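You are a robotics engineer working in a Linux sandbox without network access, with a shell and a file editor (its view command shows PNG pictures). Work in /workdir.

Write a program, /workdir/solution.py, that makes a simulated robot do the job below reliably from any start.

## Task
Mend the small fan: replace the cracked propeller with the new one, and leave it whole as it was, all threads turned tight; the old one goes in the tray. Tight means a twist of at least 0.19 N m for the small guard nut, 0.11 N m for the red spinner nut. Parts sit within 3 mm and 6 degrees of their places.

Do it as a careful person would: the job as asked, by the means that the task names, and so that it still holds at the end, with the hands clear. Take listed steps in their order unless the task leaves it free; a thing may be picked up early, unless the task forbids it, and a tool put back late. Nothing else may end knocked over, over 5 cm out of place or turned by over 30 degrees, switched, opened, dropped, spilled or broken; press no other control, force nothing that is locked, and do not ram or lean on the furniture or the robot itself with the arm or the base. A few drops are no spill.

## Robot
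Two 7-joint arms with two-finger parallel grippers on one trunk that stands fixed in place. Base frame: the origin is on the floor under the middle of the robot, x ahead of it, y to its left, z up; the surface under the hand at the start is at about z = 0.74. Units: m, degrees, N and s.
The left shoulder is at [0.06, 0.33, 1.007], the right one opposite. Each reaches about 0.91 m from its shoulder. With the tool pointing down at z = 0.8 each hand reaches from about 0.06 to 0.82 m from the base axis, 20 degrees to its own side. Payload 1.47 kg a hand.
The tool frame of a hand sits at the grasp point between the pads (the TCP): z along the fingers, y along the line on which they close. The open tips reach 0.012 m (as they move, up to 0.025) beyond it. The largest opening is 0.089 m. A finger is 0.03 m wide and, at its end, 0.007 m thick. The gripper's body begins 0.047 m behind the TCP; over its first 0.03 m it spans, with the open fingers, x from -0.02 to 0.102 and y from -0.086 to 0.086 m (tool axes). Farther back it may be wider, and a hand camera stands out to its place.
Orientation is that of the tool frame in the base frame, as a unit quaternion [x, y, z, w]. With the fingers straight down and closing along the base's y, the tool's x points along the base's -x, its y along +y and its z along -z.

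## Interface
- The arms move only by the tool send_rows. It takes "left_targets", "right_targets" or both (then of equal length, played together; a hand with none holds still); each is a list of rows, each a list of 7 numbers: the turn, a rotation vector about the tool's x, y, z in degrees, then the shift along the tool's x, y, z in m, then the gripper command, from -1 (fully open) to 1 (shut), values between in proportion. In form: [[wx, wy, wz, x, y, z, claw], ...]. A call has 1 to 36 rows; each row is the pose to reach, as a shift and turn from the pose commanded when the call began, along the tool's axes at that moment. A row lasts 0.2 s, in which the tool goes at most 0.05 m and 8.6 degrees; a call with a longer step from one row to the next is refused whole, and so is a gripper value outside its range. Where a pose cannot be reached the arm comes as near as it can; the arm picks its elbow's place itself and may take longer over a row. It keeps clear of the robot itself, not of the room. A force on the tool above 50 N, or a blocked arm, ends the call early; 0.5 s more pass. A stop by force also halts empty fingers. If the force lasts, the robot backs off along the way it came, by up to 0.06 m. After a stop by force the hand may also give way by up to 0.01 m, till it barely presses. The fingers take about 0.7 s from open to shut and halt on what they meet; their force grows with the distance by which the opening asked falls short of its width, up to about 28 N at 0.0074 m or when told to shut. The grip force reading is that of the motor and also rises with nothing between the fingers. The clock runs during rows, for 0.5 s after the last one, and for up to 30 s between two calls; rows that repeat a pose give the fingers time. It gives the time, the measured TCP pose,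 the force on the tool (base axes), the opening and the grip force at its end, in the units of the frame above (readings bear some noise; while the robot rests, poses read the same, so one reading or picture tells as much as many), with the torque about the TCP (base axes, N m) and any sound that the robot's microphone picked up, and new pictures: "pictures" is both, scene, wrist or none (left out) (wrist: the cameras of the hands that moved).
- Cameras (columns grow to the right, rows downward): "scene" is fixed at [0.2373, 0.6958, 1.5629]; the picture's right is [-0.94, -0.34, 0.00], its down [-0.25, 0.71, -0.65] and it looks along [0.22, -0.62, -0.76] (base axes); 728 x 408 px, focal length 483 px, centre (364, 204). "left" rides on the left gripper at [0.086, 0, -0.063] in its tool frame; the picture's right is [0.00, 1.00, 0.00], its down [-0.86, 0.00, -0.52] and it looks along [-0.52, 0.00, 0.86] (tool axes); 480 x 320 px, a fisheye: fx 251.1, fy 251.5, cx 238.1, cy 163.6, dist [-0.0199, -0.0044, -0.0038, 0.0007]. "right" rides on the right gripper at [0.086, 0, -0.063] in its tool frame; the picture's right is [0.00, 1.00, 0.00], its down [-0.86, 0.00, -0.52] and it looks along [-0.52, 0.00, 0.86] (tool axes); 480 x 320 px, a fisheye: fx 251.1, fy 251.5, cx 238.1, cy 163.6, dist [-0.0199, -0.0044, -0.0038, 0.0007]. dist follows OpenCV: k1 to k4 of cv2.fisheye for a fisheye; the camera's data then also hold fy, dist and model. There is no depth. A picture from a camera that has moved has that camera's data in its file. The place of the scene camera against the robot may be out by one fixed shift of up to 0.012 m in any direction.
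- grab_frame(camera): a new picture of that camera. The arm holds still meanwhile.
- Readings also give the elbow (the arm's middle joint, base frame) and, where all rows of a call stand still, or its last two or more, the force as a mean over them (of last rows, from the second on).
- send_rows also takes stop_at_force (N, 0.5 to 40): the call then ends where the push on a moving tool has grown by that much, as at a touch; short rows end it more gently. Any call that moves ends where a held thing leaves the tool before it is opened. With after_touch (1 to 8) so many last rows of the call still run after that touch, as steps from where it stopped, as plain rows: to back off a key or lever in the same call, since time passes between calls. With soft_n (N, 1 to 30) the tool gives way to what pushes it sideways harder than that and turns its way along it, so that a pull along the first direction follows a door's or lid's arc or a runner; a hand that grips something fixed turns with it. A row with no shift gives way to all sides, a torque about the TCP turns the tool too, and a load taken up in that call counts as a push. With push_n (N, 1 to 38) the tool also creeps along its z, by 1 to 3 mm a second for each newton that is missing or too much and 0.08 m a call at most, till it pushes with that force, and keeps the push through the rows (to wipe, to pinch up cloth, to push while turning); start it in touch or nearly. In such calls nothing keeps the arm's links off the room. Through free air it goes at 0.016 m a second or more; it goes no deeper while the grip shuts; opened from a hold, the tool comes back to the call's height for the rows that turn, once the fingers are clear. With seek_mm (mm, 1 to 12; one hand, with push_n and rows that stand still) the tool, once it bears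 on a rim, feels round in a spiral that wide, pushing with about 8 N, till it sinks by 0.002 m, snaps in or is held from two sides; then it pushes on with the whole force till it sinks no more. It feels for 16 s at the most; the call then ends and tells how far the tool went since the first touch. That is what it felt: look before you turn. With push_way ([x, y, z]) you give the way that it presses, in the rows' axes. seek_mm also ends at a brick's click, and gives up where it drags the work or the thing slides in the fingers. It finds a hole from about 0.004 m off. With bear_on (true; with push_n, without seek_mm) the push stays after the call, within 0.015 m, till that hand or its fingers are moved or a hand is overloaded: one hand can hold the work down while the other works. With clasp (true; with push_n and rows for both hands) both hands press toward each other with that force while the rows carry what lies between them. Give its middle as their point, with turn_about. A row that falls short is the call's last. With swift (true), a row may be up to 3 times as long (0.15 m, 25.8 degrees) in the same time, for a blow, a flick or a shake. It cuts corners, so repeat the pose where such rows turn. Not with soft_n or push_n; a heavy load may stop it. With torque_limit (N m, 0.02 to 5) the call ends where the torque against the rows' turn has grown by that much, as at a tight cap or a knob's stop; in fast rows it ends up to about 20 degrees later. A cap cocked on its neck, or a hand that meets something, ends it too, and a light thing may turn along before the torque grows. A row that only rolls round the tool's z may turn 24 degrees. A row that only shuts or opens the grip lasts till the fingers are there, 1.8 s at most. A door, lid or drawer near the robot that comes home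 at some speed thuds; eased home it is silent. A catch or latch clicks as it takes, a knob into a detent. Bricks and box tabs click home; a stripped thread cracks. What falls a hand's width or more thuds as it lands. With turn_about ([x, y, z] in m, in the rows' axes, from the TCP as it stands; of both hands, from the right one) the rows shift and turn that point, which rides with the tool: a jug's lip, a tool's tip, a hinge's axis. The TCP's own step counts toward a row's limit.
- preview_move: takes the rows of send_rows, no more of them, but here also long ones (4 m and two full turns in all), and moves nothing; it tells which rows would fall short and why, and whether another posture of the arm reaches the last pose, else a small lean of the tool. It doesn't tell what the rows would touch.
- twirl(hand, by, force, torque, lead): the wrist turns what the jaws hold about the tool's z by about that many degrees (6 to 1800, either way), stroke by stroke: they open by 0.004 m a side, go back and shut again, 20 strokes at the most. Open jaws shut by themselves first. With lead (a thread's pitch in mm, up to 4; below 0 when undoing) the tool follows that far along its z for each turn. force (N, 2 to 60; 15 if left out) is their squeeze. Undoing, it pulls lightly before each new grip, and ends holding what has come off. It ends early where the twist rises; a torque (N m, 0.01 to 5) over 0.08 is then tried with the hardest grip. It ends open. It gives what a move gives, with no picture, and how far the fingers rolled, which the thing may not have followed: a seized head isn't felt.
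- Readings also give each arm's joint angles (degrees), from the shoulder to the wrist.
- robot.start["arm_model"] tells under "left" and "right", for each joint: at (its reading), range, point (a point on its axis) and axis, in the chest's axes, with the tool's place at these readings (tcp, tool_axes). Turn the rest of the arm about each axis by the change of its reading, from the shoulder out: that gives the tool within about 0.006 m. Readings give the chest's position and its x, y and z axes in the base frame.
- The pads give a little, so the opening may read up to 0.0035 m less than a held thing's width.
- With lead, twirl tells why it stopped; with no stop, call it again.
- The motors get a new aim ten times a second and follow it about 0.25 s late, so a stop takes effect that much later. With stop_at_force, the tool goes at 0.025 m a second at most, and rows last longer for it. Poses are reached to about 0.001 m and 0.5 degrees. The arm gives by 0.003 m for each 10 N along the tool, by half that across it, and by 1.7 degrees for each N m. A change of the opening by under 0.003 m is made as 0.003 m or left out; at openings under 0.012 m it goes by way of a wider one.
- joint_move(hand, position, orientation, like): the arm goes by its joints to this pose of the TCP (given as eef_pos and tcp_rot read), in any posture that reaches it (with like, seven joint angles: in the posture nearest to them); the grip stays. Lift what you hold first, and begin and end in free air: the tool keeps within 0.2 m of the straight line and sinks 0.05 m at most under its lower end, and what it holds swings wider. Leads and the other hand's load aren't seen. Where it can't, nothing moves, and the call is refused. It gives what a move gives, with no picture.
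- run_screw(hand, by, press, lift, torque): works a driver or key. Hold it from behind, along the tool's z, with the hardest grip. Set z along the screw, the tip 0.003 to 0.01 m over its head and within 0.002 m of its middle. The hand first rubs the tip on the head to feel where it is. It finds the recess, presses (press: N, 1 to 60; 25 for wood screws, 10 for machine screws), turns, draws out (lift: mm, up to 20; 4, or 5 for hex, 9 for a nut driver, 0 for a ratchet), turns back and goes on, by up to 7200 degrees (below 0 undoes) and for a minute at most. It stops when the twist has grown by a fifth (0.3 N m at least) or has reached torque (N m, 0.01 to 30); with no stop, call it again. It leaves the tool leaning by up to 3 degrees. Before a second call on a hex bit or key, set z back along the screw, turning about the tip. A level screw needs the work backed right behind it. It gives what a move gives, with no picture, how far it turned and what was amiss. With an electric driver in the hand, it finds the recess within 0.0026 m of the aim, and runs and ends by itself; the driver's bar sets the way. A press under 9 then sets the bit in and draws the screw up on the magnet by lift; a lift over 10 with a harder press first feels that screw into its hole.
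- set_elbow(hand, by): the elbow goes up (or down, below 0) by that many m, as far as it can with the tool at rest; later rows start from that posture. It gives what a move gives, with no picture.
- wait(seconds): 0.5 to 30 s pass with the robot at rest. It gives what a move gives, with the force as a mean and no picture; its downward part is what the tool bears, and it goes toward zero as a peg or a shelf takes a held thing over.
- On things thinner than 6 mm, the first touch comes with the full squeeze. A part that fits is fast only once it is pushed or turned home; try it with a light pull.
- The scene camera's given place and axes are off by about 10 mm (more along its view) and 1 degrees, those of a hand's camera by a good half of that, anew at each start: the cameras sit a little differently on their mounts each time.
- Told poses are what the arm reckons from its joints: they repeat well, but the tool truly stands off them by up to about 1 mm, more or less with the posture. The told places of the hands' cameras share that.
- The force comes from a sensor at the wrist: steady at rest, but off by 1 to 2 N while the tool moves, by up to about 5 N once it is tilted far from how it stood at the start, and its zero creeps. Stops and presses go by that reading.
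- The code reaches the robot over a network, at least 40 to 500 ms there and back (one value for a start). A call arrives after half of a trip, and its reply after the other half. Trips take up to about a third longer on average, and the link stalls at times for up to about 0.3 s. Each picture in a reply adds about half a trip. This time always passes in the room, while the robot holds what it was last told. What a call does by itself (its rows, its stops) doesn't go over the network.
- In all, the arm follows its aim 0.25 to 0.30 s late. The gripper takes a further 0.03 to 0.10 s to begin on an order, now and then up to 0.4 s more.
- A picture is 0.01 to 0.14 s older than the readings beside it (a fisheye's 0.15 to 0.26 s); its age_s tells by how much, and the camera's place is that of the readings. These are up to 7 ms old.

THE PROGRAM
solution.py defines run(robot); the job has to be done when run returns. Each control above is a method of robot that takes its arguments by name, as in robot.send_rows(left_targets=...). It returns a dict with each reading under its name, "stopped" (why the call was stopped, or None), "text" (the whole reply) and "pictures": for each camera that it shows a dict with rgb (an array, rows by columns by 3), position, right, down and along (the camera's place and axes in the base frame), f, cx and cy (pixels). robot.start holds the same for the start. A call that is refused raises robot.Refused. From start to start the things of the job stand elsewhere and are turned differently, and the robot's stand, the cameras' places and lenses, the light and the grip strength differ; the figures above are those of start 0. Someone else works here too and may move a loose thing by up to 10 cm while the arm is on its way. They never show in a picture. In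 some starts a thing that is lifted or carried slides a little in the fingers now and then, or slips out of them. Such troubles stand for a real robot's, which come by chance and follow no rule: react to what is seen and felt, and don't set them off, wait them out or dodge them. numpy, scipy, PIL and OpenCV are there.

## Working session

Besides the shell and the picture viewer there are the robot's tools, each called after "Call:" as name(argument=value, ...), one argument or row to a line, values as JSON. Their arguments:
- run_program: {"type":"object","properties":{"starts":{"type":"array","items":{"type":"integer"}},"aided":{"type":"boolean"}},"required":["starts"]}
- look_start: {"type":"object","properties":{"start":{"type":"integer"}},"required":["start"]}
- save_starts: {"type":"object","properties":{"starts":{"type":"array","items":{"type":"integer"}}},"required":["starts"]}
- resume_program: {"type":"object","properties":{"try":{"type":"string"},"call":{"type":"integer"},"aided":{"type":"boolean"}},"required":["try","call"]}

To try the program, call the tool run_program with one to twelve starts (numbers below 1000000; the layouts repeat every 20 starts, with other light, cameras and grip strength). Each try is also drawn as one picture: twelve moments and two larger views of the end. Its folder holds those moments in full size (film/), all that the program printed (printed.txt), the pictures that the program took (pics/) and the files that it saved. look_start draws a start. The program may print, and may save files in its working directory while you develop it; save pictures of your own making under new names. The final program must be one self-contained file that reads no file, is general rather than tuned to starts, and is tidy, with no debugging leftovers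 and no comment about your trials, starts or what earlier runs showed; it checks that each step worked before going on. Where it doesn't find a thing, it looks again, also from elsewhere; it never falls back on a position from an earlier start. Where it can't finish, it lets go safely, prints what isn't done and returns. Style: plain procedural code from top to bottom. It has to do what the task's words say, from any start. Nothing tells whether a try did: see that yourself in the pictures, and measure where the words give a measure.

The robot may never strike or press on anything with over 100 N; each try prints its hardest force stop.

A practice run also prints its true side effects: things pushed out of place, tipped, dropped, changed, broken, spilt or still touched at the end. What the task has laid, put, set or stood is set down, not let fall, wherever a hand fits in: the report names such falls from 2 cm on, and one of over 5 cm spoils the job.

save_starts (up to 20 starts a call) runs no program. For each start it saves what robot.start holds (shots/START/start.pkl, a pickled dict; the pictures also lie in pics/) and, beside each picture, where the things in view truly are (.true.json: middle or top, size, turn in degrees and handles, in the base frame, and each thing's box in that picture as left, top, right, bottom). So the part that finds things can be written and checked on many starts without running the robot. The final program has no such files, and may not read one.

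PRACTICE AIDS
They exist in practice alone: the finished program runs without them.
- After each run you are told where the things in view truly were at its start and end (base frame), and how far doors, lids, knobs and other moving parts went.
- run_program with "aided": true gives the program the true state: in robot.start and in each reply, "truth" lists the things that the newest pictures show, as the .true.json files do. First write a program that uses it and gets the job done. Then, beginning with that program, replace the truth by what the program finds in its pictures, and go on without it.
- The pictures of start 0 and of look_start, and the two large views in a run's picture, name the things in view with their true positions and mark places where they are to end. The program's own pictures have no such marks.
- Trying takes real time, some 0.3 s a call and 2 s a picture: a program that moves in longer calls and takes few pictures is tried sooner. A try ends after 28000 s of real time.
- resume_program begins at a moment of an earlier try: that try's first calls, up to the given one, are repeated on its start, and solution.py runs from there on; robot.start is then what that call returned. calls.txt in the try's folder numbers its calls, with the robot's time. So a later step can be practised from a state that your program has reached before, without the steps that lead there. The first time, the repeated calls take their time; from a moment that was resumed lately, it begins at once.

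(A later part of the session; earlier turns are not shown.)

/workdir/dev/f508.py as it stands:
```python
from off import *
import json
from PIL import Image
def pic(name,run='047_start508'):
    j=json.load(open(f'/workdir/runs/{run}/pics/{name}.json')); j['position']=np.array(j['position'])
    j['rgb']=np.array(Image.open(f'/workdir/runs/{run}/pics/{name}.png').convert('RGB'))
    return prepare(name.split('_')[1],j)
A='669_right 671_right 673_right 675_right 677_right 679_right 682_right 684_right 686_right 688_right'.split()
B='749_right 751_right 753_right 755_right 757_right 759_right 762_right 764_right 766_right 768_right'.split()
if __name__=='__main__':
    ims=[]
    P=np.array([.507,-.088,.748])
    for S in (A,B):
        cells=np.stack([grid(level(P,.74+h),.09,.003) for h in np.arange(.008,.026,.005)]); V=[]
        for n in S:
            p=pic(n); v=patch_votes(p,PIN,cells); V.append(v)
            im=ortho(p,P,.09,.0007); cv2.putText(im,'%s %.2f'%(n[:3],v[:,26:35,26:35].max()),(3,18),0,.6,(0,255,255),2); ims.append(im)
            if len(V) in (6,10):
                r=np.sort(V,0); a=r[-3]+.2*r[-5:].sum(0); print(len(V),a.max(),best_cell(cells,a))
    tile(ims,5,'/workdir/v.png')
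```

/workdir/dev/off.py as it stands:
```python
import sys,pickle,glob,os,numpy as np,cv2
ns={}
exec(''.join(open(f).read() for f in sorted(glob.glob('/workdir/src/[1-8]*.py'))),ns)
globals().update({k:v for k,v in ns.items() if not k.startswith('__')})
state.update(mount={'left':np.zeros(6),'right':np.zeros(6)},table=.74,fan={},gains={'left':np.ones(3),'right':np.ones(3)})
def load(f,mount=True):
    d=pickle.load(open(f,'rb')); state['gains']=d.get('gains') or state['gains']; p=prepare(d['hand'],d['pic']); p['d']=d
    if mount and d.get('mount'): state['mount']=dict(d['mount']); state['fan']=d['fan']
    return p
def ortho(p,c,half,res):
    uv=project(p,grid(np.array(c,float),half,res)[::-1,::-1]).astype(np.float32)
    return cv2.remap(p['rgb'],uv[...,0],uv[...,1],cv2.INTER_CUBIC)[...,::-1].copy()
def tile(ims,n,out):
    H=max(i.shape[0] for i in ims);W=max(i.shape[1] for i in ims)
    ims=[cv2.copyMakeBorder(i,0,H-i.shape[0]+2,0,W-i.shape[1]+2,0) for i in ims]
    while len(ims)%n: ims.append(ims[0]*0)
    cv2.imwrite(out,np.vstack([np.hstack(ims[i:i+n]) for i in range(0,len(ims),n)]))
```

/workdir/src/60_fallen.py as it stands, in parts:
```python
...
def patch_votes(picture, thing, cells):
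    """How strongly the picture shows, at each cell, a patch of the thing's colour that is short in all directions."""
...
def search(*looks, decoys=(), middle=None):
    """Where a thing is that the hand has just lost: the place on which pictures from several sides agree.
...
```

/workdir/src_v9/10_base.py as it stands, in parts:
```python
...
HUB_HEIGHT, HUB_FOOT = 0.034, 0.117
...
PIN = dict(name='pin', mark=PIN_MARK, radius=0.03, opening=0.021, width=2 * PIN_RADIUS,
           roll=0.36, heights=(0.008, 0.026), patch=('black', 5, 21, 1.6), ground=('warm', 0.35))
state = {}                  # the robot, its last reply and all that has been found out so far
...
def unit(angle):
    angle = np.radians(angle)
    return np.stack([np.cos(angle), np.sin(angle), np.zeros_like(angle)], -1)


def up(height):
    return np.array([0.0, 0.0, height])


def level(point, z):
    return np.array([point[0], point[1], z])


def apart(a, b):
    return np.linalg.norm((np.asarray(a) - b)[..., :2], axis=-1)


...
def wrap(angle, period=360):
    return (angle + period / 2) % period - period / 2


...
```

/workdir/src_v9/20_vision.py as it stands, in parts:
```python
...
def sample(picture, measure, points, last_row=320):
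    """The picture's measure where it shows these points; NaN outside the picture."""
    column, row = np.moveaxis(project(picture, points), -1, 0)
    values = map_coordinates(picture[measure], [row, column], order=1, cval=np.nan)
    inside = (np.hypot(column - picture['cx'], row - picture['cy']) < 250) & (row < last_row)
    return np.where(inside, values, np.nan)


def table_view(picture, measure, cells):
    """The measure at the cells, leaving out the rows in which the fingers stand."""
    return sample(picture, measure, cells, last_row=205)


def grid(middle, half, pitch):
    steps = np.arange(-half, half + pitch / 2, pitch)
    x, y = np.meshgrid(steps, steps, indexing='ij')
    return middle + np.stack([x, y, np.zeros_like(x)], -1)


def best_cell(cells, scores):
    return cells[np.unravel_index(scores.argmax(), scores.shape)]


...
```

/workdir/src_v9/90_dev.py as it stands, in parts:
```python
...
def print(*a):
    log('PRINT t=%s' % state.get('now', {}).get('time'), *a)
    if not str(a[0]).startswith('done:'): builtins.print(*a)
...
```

View /workdir/v.png

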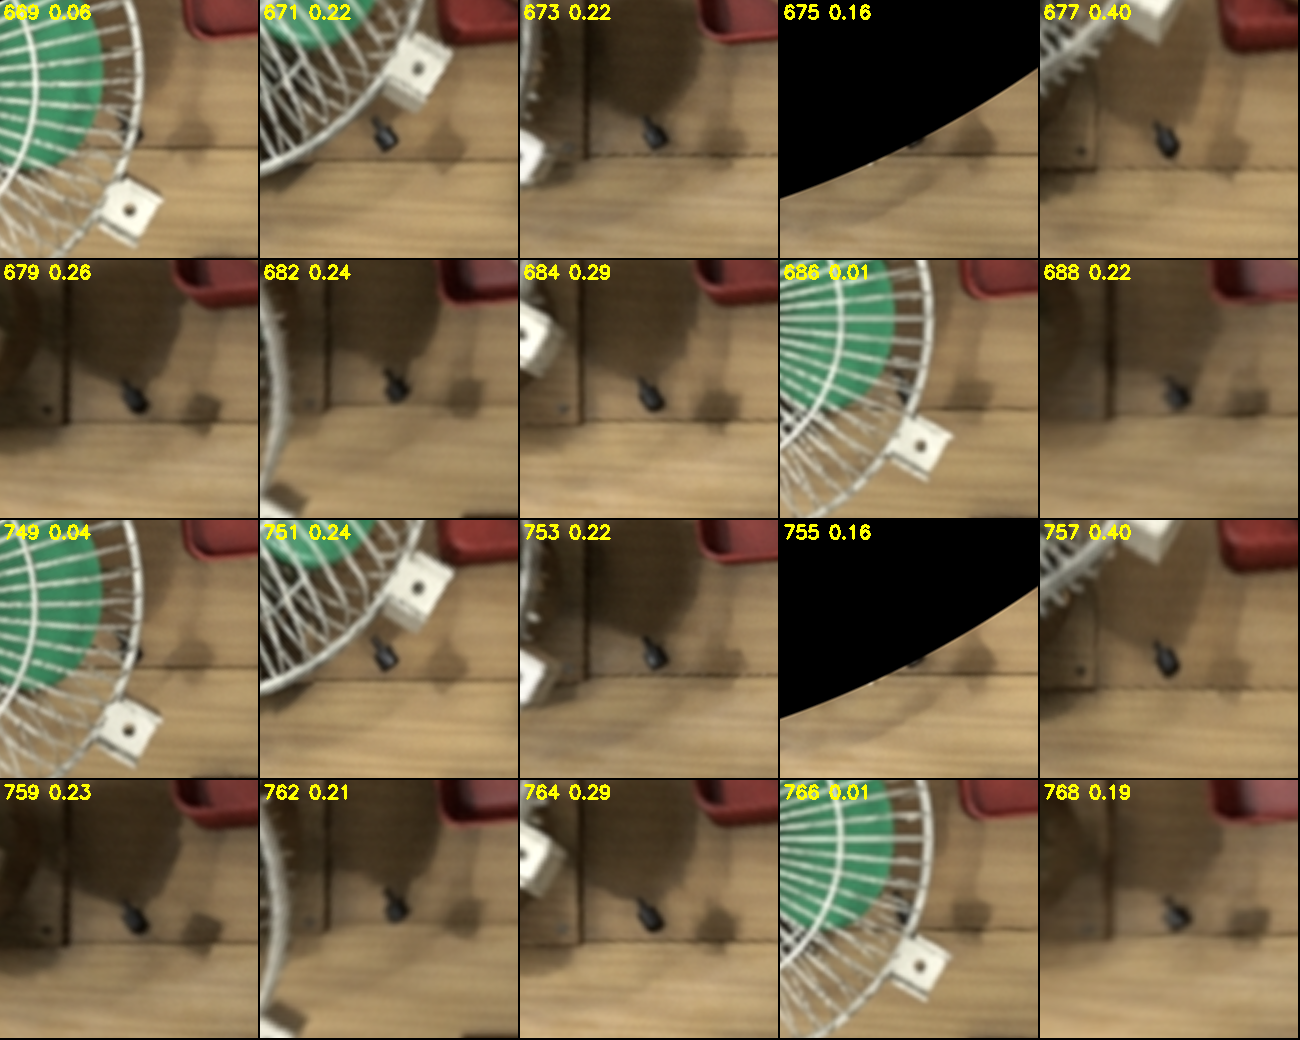

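```bash
cd /workdir/dev && cat > f508b.py <<'EOF'
from f508 import *
fan=np.array([.555,.03,.74])
def peaks(cells,a,n=5):
    a=a.copy(); out=[]
    for _ in range(n):
        c=best_cell(cells,a); out.append((round(float(a.max()),2),np.round(c,3).tolist())); a[apart(cells,c)<.02]=0
    return out
cells=np.stack([grid(level([.49,-.08],.74+h),.36,.003) for h in np.arange(.008,.026,.005)])
poss=(apart(cells,[.395,-.152,0])>.017)&(apart(cells,[.395,-.185,0])>.017)
for S in (A,B+['772_left','774_left','776_left']):
    V=[]
    for n in S:
        p=pic(n); V.append(patch_votes(p,PIN,cells))
        if len(V) in (6,10,13):
            r=np.sort(V,0); print(len(V),peaks(cells,poss*(r[-3]+.2*r[-5:].sum(0))))
P=np.array([.501,-.089,.748])
for n in A:
    p=pic(n); print(n,[ (m,np.round(sample(p,m,P+np.array([[0,0,0],[.02,-.015,0],[-.03,0,0]])),2).tolist()) for m in ('dark','warm','black')], p['rgb'].reshape(-1,3).min(0))
ims=[cv2.imread(f'/workdir/runs/047_start508/pics/{n}.png') for n in ('626_right','629_right','632_right','671_right','677_right','684_right')]
tile(ims,3,'/workdir/v.png')
EOF
python f508b.py; sed -n '553,645p' ../runs/047_start508/calls.txt | awk '{printf "%s:%s:%s ", $1,$2,$4}'; ls ../dev/ev*.py; head -50 ev5.py
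```

```text
6 [(0.37, [0.619, -0.191, 0.753]), (0.35, [0.499, -0.089, 0.748]), (0.16, [0.601, -0.2, 0.763]), (0.12, [0.637, -0.245, 0.763]), (0.11, [0.49, -0.134, 0.748])]
10 [(0.75, [0.619, -0.191, 0.753]), (0.53, [0.604, -0.206, 0.763]), (0.49, [0.499, -0.092, 0.748]), (0.28, [0.493, -0.14, 0.748]), (0.22, [0.397, -0.239, 0.748])]
6 [(0.35, [0.502, -0.092, 0.748]), (0.28, [0.616, -0.206, 0.758]), (0.14, [0.634, -0.197, 0.748]), (0.11, [0.58, -0.137, 0.758]), (0.1, [0.652, -0.251, 0.763])]
10 [(0.56, [0.622, -0.203, 0.753]), (0.44, [0.499, -0.092, 0.748]), (0.35, [0.613, -0.221, 0.758]), (0.3, [0.496, -0.14, 0.748]), (0.22, [0.394, -0.239, 0.748])]
13 [(0.56, [0.622, -0.203, 0.753]), (0.44, [0.499, -0.092, 0.748]), (0.35, [0.613, -0.221, 0.758]), (0.3, [0.496, -0.14, 0.748]), (0.23, [0.394, -0.239, 0.748])]
669_right [('dark', [-6.429999828338623, -6.010000228881836, -6.25]), ('warm', [0.07000000029802322, 0.5, 0.18000000715255737]), ('black', [-6.5, -6.510000228881836, -6.429999828338623])] [0 0 0]
671_right [('dark', [-5.489999771118164, -6.059999942779541, -6.019999980926514]), ('warm', [0.03999999910593033, 0.25999999046325684, 0.49000000953674316]), ('black', [-5.53000020980835, -6.320000171661377, -6.510000228881836])] [0 0 0]
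673_right [('dark', [-5.400000095367432, -5.46999979019165, -5.940000057220459]), ('warm', [0.03999999910593033, 0.5199999809265137, 0.46000000834465027]), ('black', [-5.440000057220459, -5.980000019073486, -6.389999866485596])] [0 0 0]
675_right [('dark', [nan, nan, -5.860000133514404]), ('warm', [nan, nan, 0.46000000834465027]), ('black', [nan, nan, -6.320000171661377])] [0 0 0]
677_right [('dark', [-5.119999885559082, -5.699999809265137, -5.980000019073486]), ('warm', [0.1599999964237213, 0.5299999713897705, 0.5]), ('black', [-5.28000020980835, -6.230000019073486, -6.480000019073486])] [0 0 0]
679_right [('dark', [-4.980000019073486, -5.289999961853027, -5.949999809265137]), ('warm', [0.07999999821186066, 0.49000000953674316, 0.44999998807907104]), ('black', [-5.059999942779541, -5.769999980926514, -6.400000095367432])] [0 0 0]
682_right [('dark', [-5.170000076293945, -5.550000190734863, -5.920000076293945]), ('warm', [0.36000001430511475, 0.47999998927116394, 0.4699999988079071]), ('black', [-5.53000020980835, -6.03000020980835, -6.389999866485596])] [0 0 0]
684_right [('dark', [-5.150000095367432, -5.679999828338623, -6.110000133514404]), ('warm', [0.019999999552965164, 0.49000000953674316, 0.46000000834465027]), ('black', [-5.170000076293945, -6.170000076293945, -6.570000171661377])] [0 0 0]
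686_right [('dark', [-6.090000152587891, -5.960000038146973, -6.559999942779541]), ('warm', [0.07000000029802322, 0.41999998688697815, 0.09000000357627869]), ('black', [-6.150000095367432, -6.380000114440918, -6.650000095367432])] [0 0 0]
688_right [('dark', [-5.260000228881836, -5.340000152587891, -5.989999771118164]), ('warm', [0.20999999344348907, 0.49000000953674316, 0.44999998807907104]), ('black', [-5.480000019073486, -5.829999923706055, -6.449999809265137])] [0 0 0]
553:1595.2:grab_frame 554:1599.2:send_rows 555:1601.3:send_rows 556:1603.1:send_rows 557:1604.4:send_rows 558:1606.2:send_rows 559:1609.3:send_rows 560:1612.3:send_rows 561:1614.0:send_rows 562:1615.8:send_rows 563:1617.3:joint_move 564:1618.9:send_rows 565:1620.4:send_rows 566:1620.8:grab_frame 567:1622.7:send_rows 568:1625.3:send_rows 569:1625.8:grab_frame 570:1627.7:send_rows 571:1629.2:send_rows 572:1629.6:grab_frame 573:1632.4:send_rows 574:1633.9:send_rows 575:1634.4:grab_frame 576:1636.1:send_rows 577:1637.4:send_rows 578:1641.6:joint_move 579:1642.0:grab_frame 580:1646.4:joint_move 581:1646.9:grab_frame 582:1648.2:send_rows 583:1653.2:joint_move 584:1653.6:grab_frame 585:1658.1:joint_move 586:1658.5:grab_frame 587:1661.5:joint_move 588:1661.9:grab_frame 589:1666.3:joint_move 590:1666.8:grab_frame 591:1669.0:send_rows 592:1671.4:joint_move 593:1672.7:send_rows 594:1676.2:send_rows 595:1678.5:send_rows 596:1680.3:send_rows 597:1681.8:send_rows 598:1683.3:send_rows 599:1684.9:send_rows 600:1686.4:send_rows 601:1688.0:send_rows 602:1691.9:joint_move 603:1692.3:grab_frame 604:1696.8:joint_move 605:1697.2:grab_frame 606:1698.6:send_rows 607:1702.7:joint_move 608:1703.1:grab_frame 609:1706.3:joint_move 610:1706.7:grab_frame 611:1711.7:joint_move 612:1712.1:grab_frame 613:1715.3:joint_move 614:1715.7:grab_frame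 615:1719.6:joint_move 616:1720.0:grab_frame 617:1726.3:joint_move 618:1726.7:grab_frame 619:1728.1:send_rows 620:1731.6:joint_move 621:1732.0:grab_frame 622:1736.5:joint_move 623:1737.0:grab_frame 624:1740.1:joint_move 625:1740.5:grab_frame 626:1744.9:joint_move 627:1745.3:grab_frame 628:1747.1:send_rows 629:1750.0:joint_move 630:1751.3:send_rows 631:1754.8:send_rows 632:1759.1:send_rows 633:1764.9:send_rows 634:1766.0:send_rows 635:1767.5:send_rows 636:1769.1:send_rows 637:1773.3:send_rows 638:1776.3:send_rows 639:1777.6:send_rows 640:1779.0:send_rows 641:1783.1:joint_move 642:1784.8:send_rows 643:1786.3:send_rows 644:1786.8:grab_frame 645:1788.6:send_rows ../dev/ev1.py
../dev/ev2.py
../dev/ev3.py
../dev/ev4.py
../dev/ev5.py
../dev/events.py
import sys; sys.path.insert(0,'/workdir/dev')
from off import *
res={}
for f in sorted(glob.glob('/workdir/runs/02[35-9]*/p*.pkl')):
    d=pickle.load(open(f,'rb')); w=d['where']
    if not ('grip_pin' in w or w.endswith('stand_pin/look') or 'upright_pin' in w): continue
    p=load(f); h=d['hand']; tcp=np.array(d['r'][h+'_eef_pos'])
    T=[t for t in d['truth'] if 'guard pin' in t['name'] and t['tilt']<3]
    if not T: continue
    q=Rotation.from_quat(d['r'][h+'_tcp_rot']); tgt=tcp+q.apply([.035 if 'grip_pin' in w else 0,0,.08])
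    t=min(T,key=lambda t:apart(np.array(t['centre']),tgt)); c=np.array(t['centre'])
    if apart(c,tgt)>.02 or min(abs(c[2]-.757),abs(c[2]-.876))>.002: continue
    top=level(c,d['fan'][h][2]+(.1485 if c[2]>.8 else .030))
    r=[find_round(p,(m,PIN_MARK[1]),top,.008) for m in('dark','black')]
    k='lug' if c[2]>.8 else 'block'
    res.setdefault(k,[]).append([np.full(2,np.nan) if x is None else (x-top)[:2]*1000 for x in r])
    if any(x is None for x in r): print(f[14:],w[-30:],k,[x is not None for x in r])
for k,v in res.items():
    v=np.array(v); print(k,len(v),'mean',np.nanmean(v,0).round(2).tolist(),'sd',np.nanstd(v,0).round(2).tolist(),'maxdiff',np.nanmax(np.abs(v[:,0]-v[:,1])).round(2))
```

View /workdir/v.png

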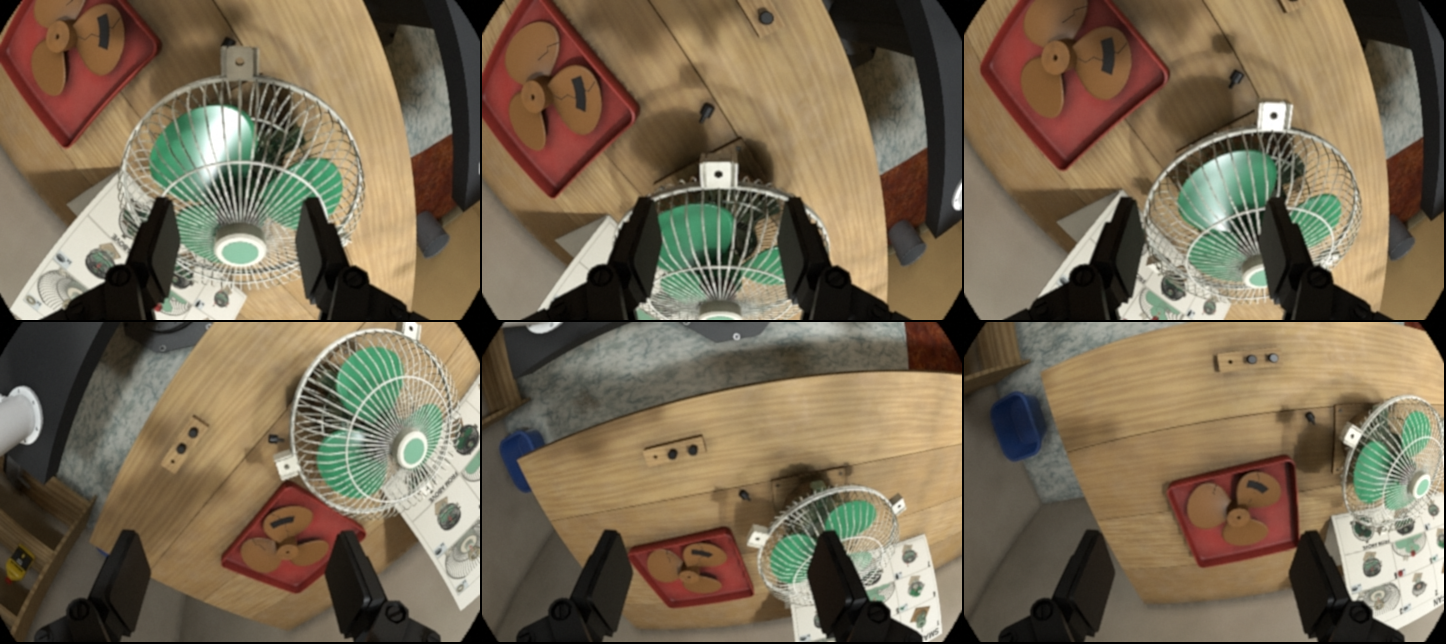

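```bash
cd /workdir/dev && cat > sets.py <<'EOF'
from off import *
import re
def sets(kind='recover_pin'):
    out=[]
    for f in sorted(glob.glob('/workdir/runs/0[2-9]*/log.txt')):
        cur=[]
        for l in list(open(f))+['PRINT done: grab']:
            m=re.search(r'pic (p\d+) (\w+) (\S*)',l)
            if m and kind in m[3] and '/search/' in m[3] and 'locate_tray' not in m[3]: cur.append(os.path.dirname(f)+'/'+m[1]+'.pkl')
            elif cur and (m or ('PRINT' in l and 'done: search' not in l)):
                out.append(cur); cur=[]
    return out
if __name__=='__main__':
    S=sets(); print(len(S))
    for s in S:
        D=[pickle.load(open(f,'rb')) for f in s]
        T={tuple(np.round(t['centre'],3)) for d in D for t in d['truth'] or [] if 'guard pin' in t['name'] and t['centre'][2]<.87 and not (abs(t['centre'][2]-.757)<.0015 and t['tilt']<5)}
        fan=D[0]['fan']['right']
        print(s[0][14:-4],len(s),[np.round(np.array(t)-fan,3).tolist() for t in T][:2], 'gains' if D[0].get('gains') else '', 'old' if 'cracked propeller' in (D[0].get('at') or {}) else '')
EOF
python sets.py
```

```text
95
025_start40/p022 6 [[0.013, -0.103, 0.008]]  
025_start40/p033 6 [[0.013, -0.103, 0.008]]  
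025_start40/p044 6 [[0.013, -0.103, 0.008]]  
025_start40/p055 6 [[0.013, -0.103, 0.008]]  
025_start40/p066 6 [[0.013, -0.103, 0.008]]  
025_start40/p077 6 [[0.013, -0.103, 0.008]]  
025_start40/p088 6 [[0.013, -0.103, 0.008]]  
025_start40/p099 6 [[0.013, -0.103, 0.008]]  
025_start40/p110 6 [[0.013, -0.103, 0.008]]  
025_start42/p022 6 [[0.033, -0.151, 0.012]]  
025_start42/p040 10 [[0.382, -0.308, -0.727]]  
025_start46/p022 6 [[0.059, -0.193, 0.014]]  
025_start46/p040 6 [[-0.172, -0.053, 0.009]]  
025_start47/p025 6 [[-0.185, -0.069, 0.014]]  
025_start52/p025 6 [[-0.131, -0.157, 0.014]]  
025_start52/p041 6 [[-0.126, -0.207, 0.009]]  
025_start52/p096 6 [[-0.124, -0.144, 0.014]]  
025_start52/p115 6 [[-0.163, -0.223, 0.03]]  
026_start60/p025 6 [[-0.173, 0.007, 0.014]]  
026_start64/p034 6 []  
033_start116/p037 6 [[-0.158, -0.238, 0.025]] gains 
036_start200/p026 13 [] gains 
036_start200/p044 13 [] gains 
036_start200/p063 13 [] gains 
036_start200/p081 13 [] gains 
036_start200/p099 13 [] gains 
036_start201/p027 6 [[0.141, -0.11, 0.009]] gains 
036_start201/p043 6 [[-0.187, 0.155, 0.009]] gains 
036_start201/p161 6 [[-0.489, -0.212, -0.686], [-0.135, 0.389, -0.731]] gains old
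036_start201/p177 6 [[-0.489, -0.212, -0.686], [-0.135, 0.389, -0.731]] gains old
036_start201/p193 10 [[-0.489, -0.212, -0.686], [-0.135, 0.389, -0.731]] gains old
036_start201/p213 10 [[-0.489, -0.212, -0.686], [-0.135, 0.389, -0.731]] gains old
036_start201/p233 10 [[-0.489, -0.212, -0.686], [-0.135, 0.389, -0.731]] gains old
036_start201/p253 10 [[-0.489, -0.212, -0.686], [-0.135, 0.389, -0.731]] gains old
036_start201/p273 10 [[-0.489, -0.212, -0.686], [-0.135, 0.389, -0.731]] gains old
036_start201/p293 10 [[-0.489, -0.212, -0.686], [-0.135, 0.389, -0.731]] gains old
036_start201/p313 10 [[-0.489, -0.212, -0.686], [-0.135, 0.389, -0.731]] gains old
036_start202/p040 13 [] gains 
036_start202/p058 13 [] gains 
036_start202/p076 13 [] gains 
036_start202/p094 13 [] gains 
036_start202/p112 13 [] gains 
036_start202/p130 13 [] gains 
036_start202/p148 13 [] gains 
036_start203/p033 10 [[0.122, -0.143, 0.009]] gains 
036_start204/p033 6 [[-0.102, -0.167, 0.009]] gains 
036_start205/p025 6 [[-0.194, 0.085, 0.01]] gains 
036_start205/p122 6 [[-0.103, -0.147, 0.01]] gains old
036_start205/p133 6 [[-0.171, -0.09, 0.009]] gains old
037_start206/p039 13 [[-0.74, 0.456, -0.731]] gains 
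037_start206/p062 13 [[-0.74, 0.456, -0.731]] gains 
037_start206/p085 13 [[-0.74, 0.456, -0.731]] gains 
037_start206/p108 13 [[-0.74, 0.456, -0.731]] gains 
037_start206/p131 13 [[-0.74, 0.456, -0.731]] gains 
037_start206/p154 13 [[-0.74, 0.456, -0.731]] gains 
037_start206/p177 13 [[-0.74, 0.456, -0.731]] gains 
037_start206/p200 13 [[-0.74, 0.456, -0.731]] gains 
037_start206/p223 13 [[-0.74, 0.456, -0.731]] gains 
037_start207/p031 6 [[0.122, 0.036, 0.009]] gains 
037_start207/p043 6 [[-0.152, -0.091, 0.014]] gains 
037_start207/p064 13 [[-0.057, 0.256, 0.009]] gains 
037_start207/p087 13 [[-0.057, 0.256, 0.009]] gains 
037_start207/p110 13 [[-0.057, 0.256, 0.009]] gains 
037_start207/p133 13 [[-0.057, 0.256, 0.009]] gains 
037_start207/p156 13 [[-0.057, 0.256, 0.009]] gains 
037_start207/p179 13 [[-0.057, 0.256, 0.009]] gains 
037_start207/p202 13 [[-0.057, 0.256, 0.009]] gains 
037_start207/p225 13 [[-0.057, 0.256, 0.009]] gains 
037_start207/p248 13 [[-0.057, 0.256, 0.009]] gains 
037_start208/p033 6 [[0.148, -0.091, 0.009]] gains 
037_start208/p056 6 [[-0.003, 0.156, 0.009]] gains 
037_start208/p070 6 [[-0.173, -0.089, 0.009]] gains 
037_start208/p093 6 [[-0.036, -0.12, 0.009]] gains 
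037_start208/p117 6 [[-0.0, -0.421, 0.009]] gains 
037_start208/p132 6 [[-0.193, -0.381, 0.009]] gains 
037_start208/p158 13 [[-0.515, 0.447, -0.731]] gains 
037_start208/p183 13 [[-0.515, 0.447, -0.731]] gains 
037_start208/p208 13 [[-0.515, 0.447, -0.731]] gains 
037_start208/p233 13 [[-0.515, 0.447, -0.731]] gains 
037_start208/p258 13 [[-0.515, 0.447, -0.731]] gains 
037_start208/p283 13 [[-0.515, 0.447, -0.731]] gains 
037_start208/p308 13 [[-0.515, 0.447, -0.731]] gains 
037_start208/p333 13 [[-0.515, 0.447, -0.731]] gains 
037_start208/p358 13 [[-0.515, 0.447, -0.731]] gains 
038_start200/p017 6 [[0.186, -0.483, 0.014]] gains 
038_start200/p030 6 [[0.249, -0.329, 0.014]] gains 
039_start202/p016 6 [[-0.132, -0.089, 0.014]] gains 
039_start202/p029 6 [[-0.134, -0.473, 0.014]] gains 
040_start211/p029 6 [[-0.037, -0.173, 0.009]] gains 
040_start211/p046 6 [[-0.105, -0.405, 0.009]] gains 
040_start211/p154 6 [[-0.102, -0.177, 0.014]] gains old
041_start219/p030 6 [[-0.191, 0.052, 0.009]] gains 
041_start219/p043 6 [[-0.138, -0.464, 0.009]] gains 
042_start229/p059 6 [[-0.139, 0.106, 0.014]] gains old
042_start233/p036 6 [[-0.055, -0.169, 0.009]] gains 
```

```bash
cd /workdir/dev && nproc && cat > ev6.py <<'EOF'
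from off import *
from sets import sets
import f508, sys
from multiprocessing import Pool
def cases():
    out=[]; seen=set()
    for s in sets():
        D=[pickle.load(open(f,'rb')) for f in s]
        T=sorted({tuple(np.round(t['centre'],3)) for d in D for t in d['truth'] or [] if 'guard pin' in t['name'] and .74<t['centre'][2]<.78 and not (abs(t['centre'][2]-.757)<.0015 and t['tilt']<5)})
        key=(s[0][14:26],tuple(T))
        if key in seen: continue
        seen.add(key); out.append((s[0][14:-4],s,T))
    out.append(('508A',f508.A,[(.505,-.089,.748)])); out.append(('508B',f508.B+['772_left','774_left','776_left'],[(.505,-.089,.748)]))
    return out
def get(case):
    name,s,T=case
    if name.startswith('508'):
        state.update(mount={'left':np.zeros(6),'right':np.zeros(6)},gains={'left':np.ones(3),'right':np.ones(3)})
        return [f508.pic(n) for n in s],np.array([.49,-.08,.74]),np.array([[.395,y,.756] for y in (-.152,-.185)]),np.array([.555,.03,.74])
    state['gains']={'left':np.ones(3),'right':np.ones(3)}
    P=[load(f) for f in s]; d=P[0]['d']; fan=d['fan']['right']
    lost=d.get('lost'); lost=np.array(T[0]) if lost is None and T else fan if lost is None else lost
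    holes=d.get('holes'); holes=np.array(holes) if holes is not None else fan+np.array([[-.16,-.215+k,0] for k in(-.032,0,.032)])
    if T: holes=holes[apart(holes,np.array(T[0]))>.02]
    return P,level(lost,fan[2]),holes,fan
VAR=eval(sys.argv[1]) if len(sys.argv)>1 and __name__=='__main__' else []
def one(case):
    P,lost,holes,fan=get(case); T=case[2]
    cells=np.stack([grid(lost+up(h),.36,.003) for h in np.arange(.008,.026,.005)])
    poss=(apart(cells[...,None,:],holes).min(-1)>.017)&(cells[...,1]<fan[1]+.62)
    near=np.zeros(cells.shape[:-1],bool)
    for t in T: near|=apart(cells,np.array(t))<.016
    res=[]
    for k,least,usual in VAR:
        V=[patch_votes(dict(p,black=p['dark']-k*p['warm']),dict(PIN,patch=('black',least,21,usual)),cells) for p in P]
        r=np.sort(V,0); a=poss*(r[-3]+.2*r[-5:].sum(0))
        far=a*(cv2.dilate(near.any(0).astype(np.uint8),np.ones((7,7)))==0)
        res.append(((a*near).max(),far.max(),np.round((best_cell(cells,far)-fan)[:2]*100).astype(int).tolist()))
    return case[0],len(P),res
if __name__=='__main__':
    with Pool(4) as p: R=p.map(one,cases())
    for n,c,res in R: print('%-18s %2d'%(n,c),' | '.join('%.2f %.2f %-10s'%(a,b,str(w).replace(' ','')) for a,b,w in res))
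EOF
timeout 570 python ev6.py "[(1,5,1.6),(2,5,2.1),(3,5,2.6),(2,3,2.3)]"
```

```text
2
025_start40/p022    6 0.88 0.16 [-12,-36]  | 0.89 0.18 [-12,-36]  | 0.85 0.17 [-5,-16]   | 1.03 0.26 [6,-42]   
025_start42/p022    6 1.07 0.27 [-1,-10]   | 1.27 0.21 [-2,-31]   | 1.35 0.19 [-2,-31]   | 1.41 0.25 [-2,-31]  
025_start42/p040   10 0.00 0.24 [-16,-27]  | 0.00 0.19 [0,-11]    | 0.00 0.19 [-2,-31]   | 0.00 0.26 [0,-11]   
025_start46/p022    6 1.06 0.14 [15,-5]    | 0.95 0.13 [-5,-23]   | 0.87 0.13 [-4,-23]   | 1.14 0.18 [0,-52]   
025_start46/p040    6 1.06 0.12 [-7,-17]   | 1.04 0.10 [-7,-16]   | 1.02 0.08 [-7,-17]   | 1.15 0.13 [11,-34]  
025_start47/p025    6 1.34 0.16 [-15,-20]  | 1.30 0.14 [-15,-20]  | 1.25 0.13 [-15,-20]  | 1.44 0.16 [-15,-20] 
025_start52/p025    6 1.09 0.16 [-7,-17]   | 0.97 0.13 [-7,-16]   | 0.95 0.10 [8,-12]    | 1.23 0.19 [18,-30]  
025_start52/p041    6 0.91 0.16 [-6,-16]   | 1.03 0.13 [-6,-16]   | 1.03 0.11 [-15,-20]  | 1.09 0.20 [18,-29]  
025_start52/p096    6 1.25 0.16 [-2,-21]   | 1.16 0.18 [-3,-22]   | 1.06 0.21 [-2,-22]   | 1.32 0.30 [-3,-22]  
025_start52/p115    6 0.96 0.23 [-2,-22]   | 0.85 0.26 [-2,-22]   | 0.78 0.29 [-2,-22]   | 1.00 0.38 [-3,-22]  
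026_start60/p025    6 1.02 0.15 [-16,-16]  | 0.96 0.09 [9,-14]    | 0.95 0.07 [-15,-20]  | 1.15 0.14 [-6,-6]   
026_start64/p034    6 0.00 0.18 [-15,-26]  | 0.00 0.13 [-15,-23]  | 0.00 0.16 [-15,-23]  | 0.00 0.12 [-16,-27] 
033_start116/p037   6 0.39 0.28 [-16,-27]  | 0.48 0.13 [-16,-27]  | 0.45 0.12 [-15,-17]  | 0.61 0.22 [-16,-27] 
036_start200/p026  13 0.00 0.26 [-6,-16]   | 0.00 0.30 [-6,-16]   | 0.00 0.28 [-5,-17]   | 0.00 0.35 [-6,-16]  
036_start201/p027   6 1.08 0.12 [8,-16]    | 1.04 0.11 [25,-38]   | 1.01 0.12 [25,-38]   | 1.17 0.23 [25,-38]  
036_start201/p043   6 1.26 0.33 [-17,-20]  | 1.26 0.25 [-17,-20]  | 1.22 0.21 [-17,-20]  | 1.36 0.31 [-17,-20] 
036_start201/p161   6 -0.00 0.63 [14,-33]   | -0.00 0.66 [14,-33]   | -0.00 0.68 [14,-33]   | 0.00 0.98 [14,-33]  
036_start202/p040  13 0.00 0.18 [5,3]      | 0.00 0.16 [19,-13]   | 0.00 0.16 [19,-13]   | 0.00 0.24 [19,-13]  
036_start203/p033  10 0.94 0.16 [-17,-20]  | 0.88 0.17 [-17,-20]  | 0.81 0.19 [-17,-20]  | 1.09 0.25 [25,-21]  
036_start204/p033   6 1.20 0.09 [-15,-20]  | 1.15 0.08 [-15,-20]  | 1.10 0.08 [-15,-20]  | 1.24 0.16 [6,-41]   
036_start205/p025   6 1.21 0.34 [-15,-20]  | 1.19 0.27 [-15,-20]  | 1.14 0.24 [-15,-20]  | 1.29 0.29 [-14,-19] 
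036_start205/p122   6 1.24 0.22 [-6,-38]   | 1.21 0.27 [-1,-23]   | 1.13 0.30 [-1,-23]   | 1.33 0.37 [-1,-22]  
036_start205/p133   6 1.17 0.25 [-1,-22]   | 1.20 0.34 [-1,-23]   | 1.19 0.38 [-1,-23]   | 1.28 0.52 [-1,-23]  
037_start206/p039  13 0.00 0.36 [-17,-20]  | 0.00 0.31 [-17,-20]  | 0.00 0.32 [-17,-20]  | 0.00 0.32 [-17,-20] 
037_start207/p031   6 0.97 0.14 [5,3]      | 0.91 0.06 [-17,17]   | 0.83 0.05 [-18,18]   | 1.00 0.12 [6,-6]    
037_start207/p043   6 1.14 0.08 [5,17]     | 1.03 0.07 [5,-18]    | 1.02 0.06 [-6,-6]    | 1.29 0.12 [18,-29]  
037_start207/p064  13 0.05 0.31 [-17,-20]  | 0.01 0.22 [-17,-20]  | 0.00 0.20 [-17,-20]  | 0.03 0.29 [-17,-20] 
037_start208/p033   6 0.82 0.16 [3,-18]    | 0.75 0.13 [3,-18]    | 0.58 0.11 [24,-35]   | 0.87 0.20 [24,-35]  
037_start208/p056   6 1.00 0.35 [-17,-20]  | 0.91 0.20 [-17,-20]  | 0.85 0.10 [-17,-20]  | 1.07 0.36 [-17,-20] 
037_start208/p070   6 1.29 0.11 [-15,-20]  | 1.20 0.10 [-15,-20]  | 1.12 0.09 [-15,-20]  | 1.35 0.12 [5,-38]   
037_start208/p093   6 1.06 0.13 [24,-36]   | 0.89 0.13 [-17,-23]  | 0.75 0.14 [-17,-23]  | 1.13 0.22 [24,-36]  
037_start208/p117   6 0.86 0.30 [0,-39]    | 0.76 0.26 [0,-39]    | 0.64 0.22 [0,-39]    | 1.02 0.23 [0,-39]   
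037_start208/p132   6 1.15 0.41 [-16,-17]  | 1.15 0.31 [-16,-17]  | 1.13 0.24 [-15,-20]  | 1.26 0.47 [-16,-17] 
037_start208/p158  13 0.00 0.30 [-17,-20]  | 0.00 0.23 [-17,-20]  | 0.00 0.23 [-17,-20]  | 0.00 0.28 [-17,-20] 
038_start200/p017   6 1.42 0.31 [-6,-17]   | 1.19 0.18 [-5,-17]   | 1.10 0.15 [-5,-17]   | 1.44 0.29 [-5,-17]  
038_start200/p030   6 1.32 0.30 [-6,-15]   | 1.11 0.17 [-5,-17]   | 1.02 0.14 [-5,-17]   | 1.33 0.25 [-6,-17]  
039_start202/p016   6 1.23 0.17 [13,-10]   | 1.17 0.08 [-2,-31]   | 1.11 0.08 [-9,25]    | 1.35 0.13 [-6,-6]   
039_start202/p029   6 1.42 0.33 [-16,-27]  | 1.28 0.12 [-16,-27]  | 1.17 0.07 [19,-14]   | 1.43 0.22 [20,-13]  
040_start211/p029   6 1.26 0.19 [3,-46]    | 1.20 0.14 [3,-45]    | 1.16 0.11 [3,-25]    | 1.36 0.22 [3,-46]   
040_start211/p046   6 1.16 0.24 [-16,-27]  | 1.17 0.09 [-16,-27]  | 1.13 0.06 [3,-26]    | 1.28 0.15 [21,-25]  
040_start211/p154   6 1.35 0.46 [7,-40]    | 1.18 0.60 [6,-40]    | 1.08 0.69 [6,-40]    | 1.36 0.68 [7,-40]   
041_start219/p030   6 1.15 0.34 [-15,-20]  | 1.13 0.28 [-15,-20]  | 1.15 0.21 [-15,-20]  | 1.25 0.26 [-15,-20] 
041_start219/p043   6 1.10 0.33 [-15,-16]  | 1.15 0.25 [-16,-16]  | 1.13 0.21 [-16,-16]  | 1.26 0.28 [-16,-16] 
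042_start229/p059   6 1.02 0.36 [-17,-20]  | 1.03 0.29 [-17,-20]  | 1.04 0.21 [-17,-20]  | 1.13 0.35 [-17,-20] 
042_start233/p036   6 1.28 0.10 [-15,-17]  | 1.21 0.11 [-16,-17]  | 1.18 0.12 [-16,-17]  | 1.36 0.13 [-16,-17] 
508A               10 0.49 0.75 [6,-22]    | 0.62 0.81 [6,-22]    | 0.69 0.86 [6,-23]    | 0.85 0.96 [6,-22]   
508B               13 0.44 0.56 [7,-23]    | 0.60 0.63 [7,-24]    | 0.68 0.69 [7,-24]    | 0.78 0.79 [6,-24]   
```

```bash
cd /workdir/dev && cat > ev7.py <<'EOF'
from off import *
import re
ims=[];res=[]
for f in sorted(glob.glob('/workdir/runs/04[0-9]*/log.txt')):
    ps=re.findall(r'pic (p\d+) right \S*check_tray/sight',open(f).read())
    if not ps: continue
    p=load(os.path.dirname(f)+'/'+ps[-1]+'.pkl'); d=p['d']
    T=[t for t in d['truth'] or [] if t['name']=='cracked propeller']
    if not T: continue
    t=T[0]; hub=level(np.array(t['centre'])-0.0105*unit(t['yaw']),d['table']+.038)
    p['sooty']=p['dark']-2*p['warm']
    ang=np.arange(0,360,3.)
    rings=hub+np.arange(.05,.075,.005)[:,None,None]*unit(ang)-up(HUB_HEIGHT/2)
    v=np.nan_to_num(table_view(p,'sooty',rings),nan=-9).max(0)
    w=sum(np.roll(v,k) for k in range(-4,5))/9
    a=ang[w.argmax()]; res.append((wrap(a-t['yaw']),w.max()-np.median(w)))
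    if len(ims)<10:
        im=ortho(p,hub-up(.017),.12,.001); q=(np.array([120,120])-60*unit(a)[[1,0]]).astype(int); cv2.circle(im,tuple(q.tolist()),30,(0,255,255),1); ims.append(im)
print(np.round(res,1).tolist()); tile(ims,5,'/workdir/v.png')
EOF
python ev7.py; cd ..; echo; for k in "spinner nut" "front guard" "cracked propeller" "new propeller"; do echo $k; grep -h "done: search $k" runs/0[34]*/log.txt | sed 's/.*done: search [a-z]* [a-z]* //' | awk '{printf "%.2f\n",$1}' | sort -n | uniq -c | awk '{printf "%s(%s) ",$2,$1}'; echo; done; grep -h "done: lie" runs/0[34]*/log.txt | awk '{printf "%d:%.2f\n",$5,$6}' | sort -t: -k2 -n | head -20 | tr '\n' ' '
```

```text
[[13.0, 1.2], [10.0, 1.5], [8.0, 0.9], [13.0, 1.2], [14.0, 1.1], [13.0, 1.1], [13.0, 1.1], [7.0, 1.0], [16.0, 1.1], [14.0, 1.1], [9.0, 1.1], [11.0, 1.2], [13.0, 1.2], [11.0, 1.2], [13.0, 1.0], [15.0, 1.1], [12.0, 1.2], [9.0, 1.2], [15.0, 1.1], [16.0, 1.1], [5.0, 1.2], [4.0, 1.3], [14.0, 1.5], [14.0, 1.0], [15.0, 1.2], [5.0, 1.5], [14.0, 1.3], [13.0, 1.1], [17.0, 1.6], [13.0, 1.1], [13.0, 1.1], [14.0, 1.2], [7.0, 1.4], [7.0, 1.1], [15.0, 1.4]]

spinner nut
0.39(3) 0.40(1) 0.42(3) 0.43(1) 0.44(1) 0.45(4) 0.46(4) 0.47(4) 0.48(2) 0.49(2) 0.69(2) 0.75(1) 0.90(1) 1.00(1) 1.02(1) 1.05(1) 1.09(1) 1.12(2) 1.13(1) 1.17(1) 1.18(1) 1.22(1) 1.23(1) 1.25(1) 1.41(1) 1.44(2) 1.49(1) 1.50(1) 1.51(1) 1.67(1) 
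front guard
0.28(1) 0.29(1) 0.30(5) 0.31(3) 0.32(2) 0.34(4) 0.35(1) 0.36(3) 0.37(10) 0.38(7) 0.39(2) 0.40(5) 0.41(6) 0.42(1) 0.55(1) 0.58(1) 0.61(1) 0.67(1) 0.70(1) 0.73(1) 0.75(1) 0.77(1) 0.78(2) 0.79(3) 0.80(2) 0.81(2) 0.86(2) 0.87(1) 0.88(1) 0.89(1) 0.91(2) 0.92(2) 0.93(3) 0.94(1) 0.95(2) 0.96(5) 0.97(2) 0.98(3) 0.99(1) 1.00(3) 1.01(3) 1.02(1) 1.03(4) 1.04(4) 1.05(3) 1.06(3) 1.07(5) 1.08(2) 1.12(2) 1.13(3) 1.14(2) 1.19(1) 
cracked propeller
1.16(1) 1.17(1) 1.31(1) 1.34(1) 1.38(1) 
new propeller
0.87(1) 1.32(1) 1.37(1) 1.50(1) 1.54(1) 1.55(1) 1.56(1) 1.61(2) 1.64(1) 1.66(2) 1.69(1) 1.72(1) 1.80(1) 1.82(1) 1.86(1) 1.88(1) 2.61(1) 2.67(1) 2.78(1) 
7473:0.32 840:0.53 2939:0.64 2894:0.80 2419:0.91 2279:0.92 2572:0.93 3033:0.93 1355:0.99 2271:1.01 710:1.01 1167:1.03 2272:1.05 2693:1.05 700:1.05 712:1.05 1906:1.07 2012:1.07 2153:1.07 2204:1.07 
```

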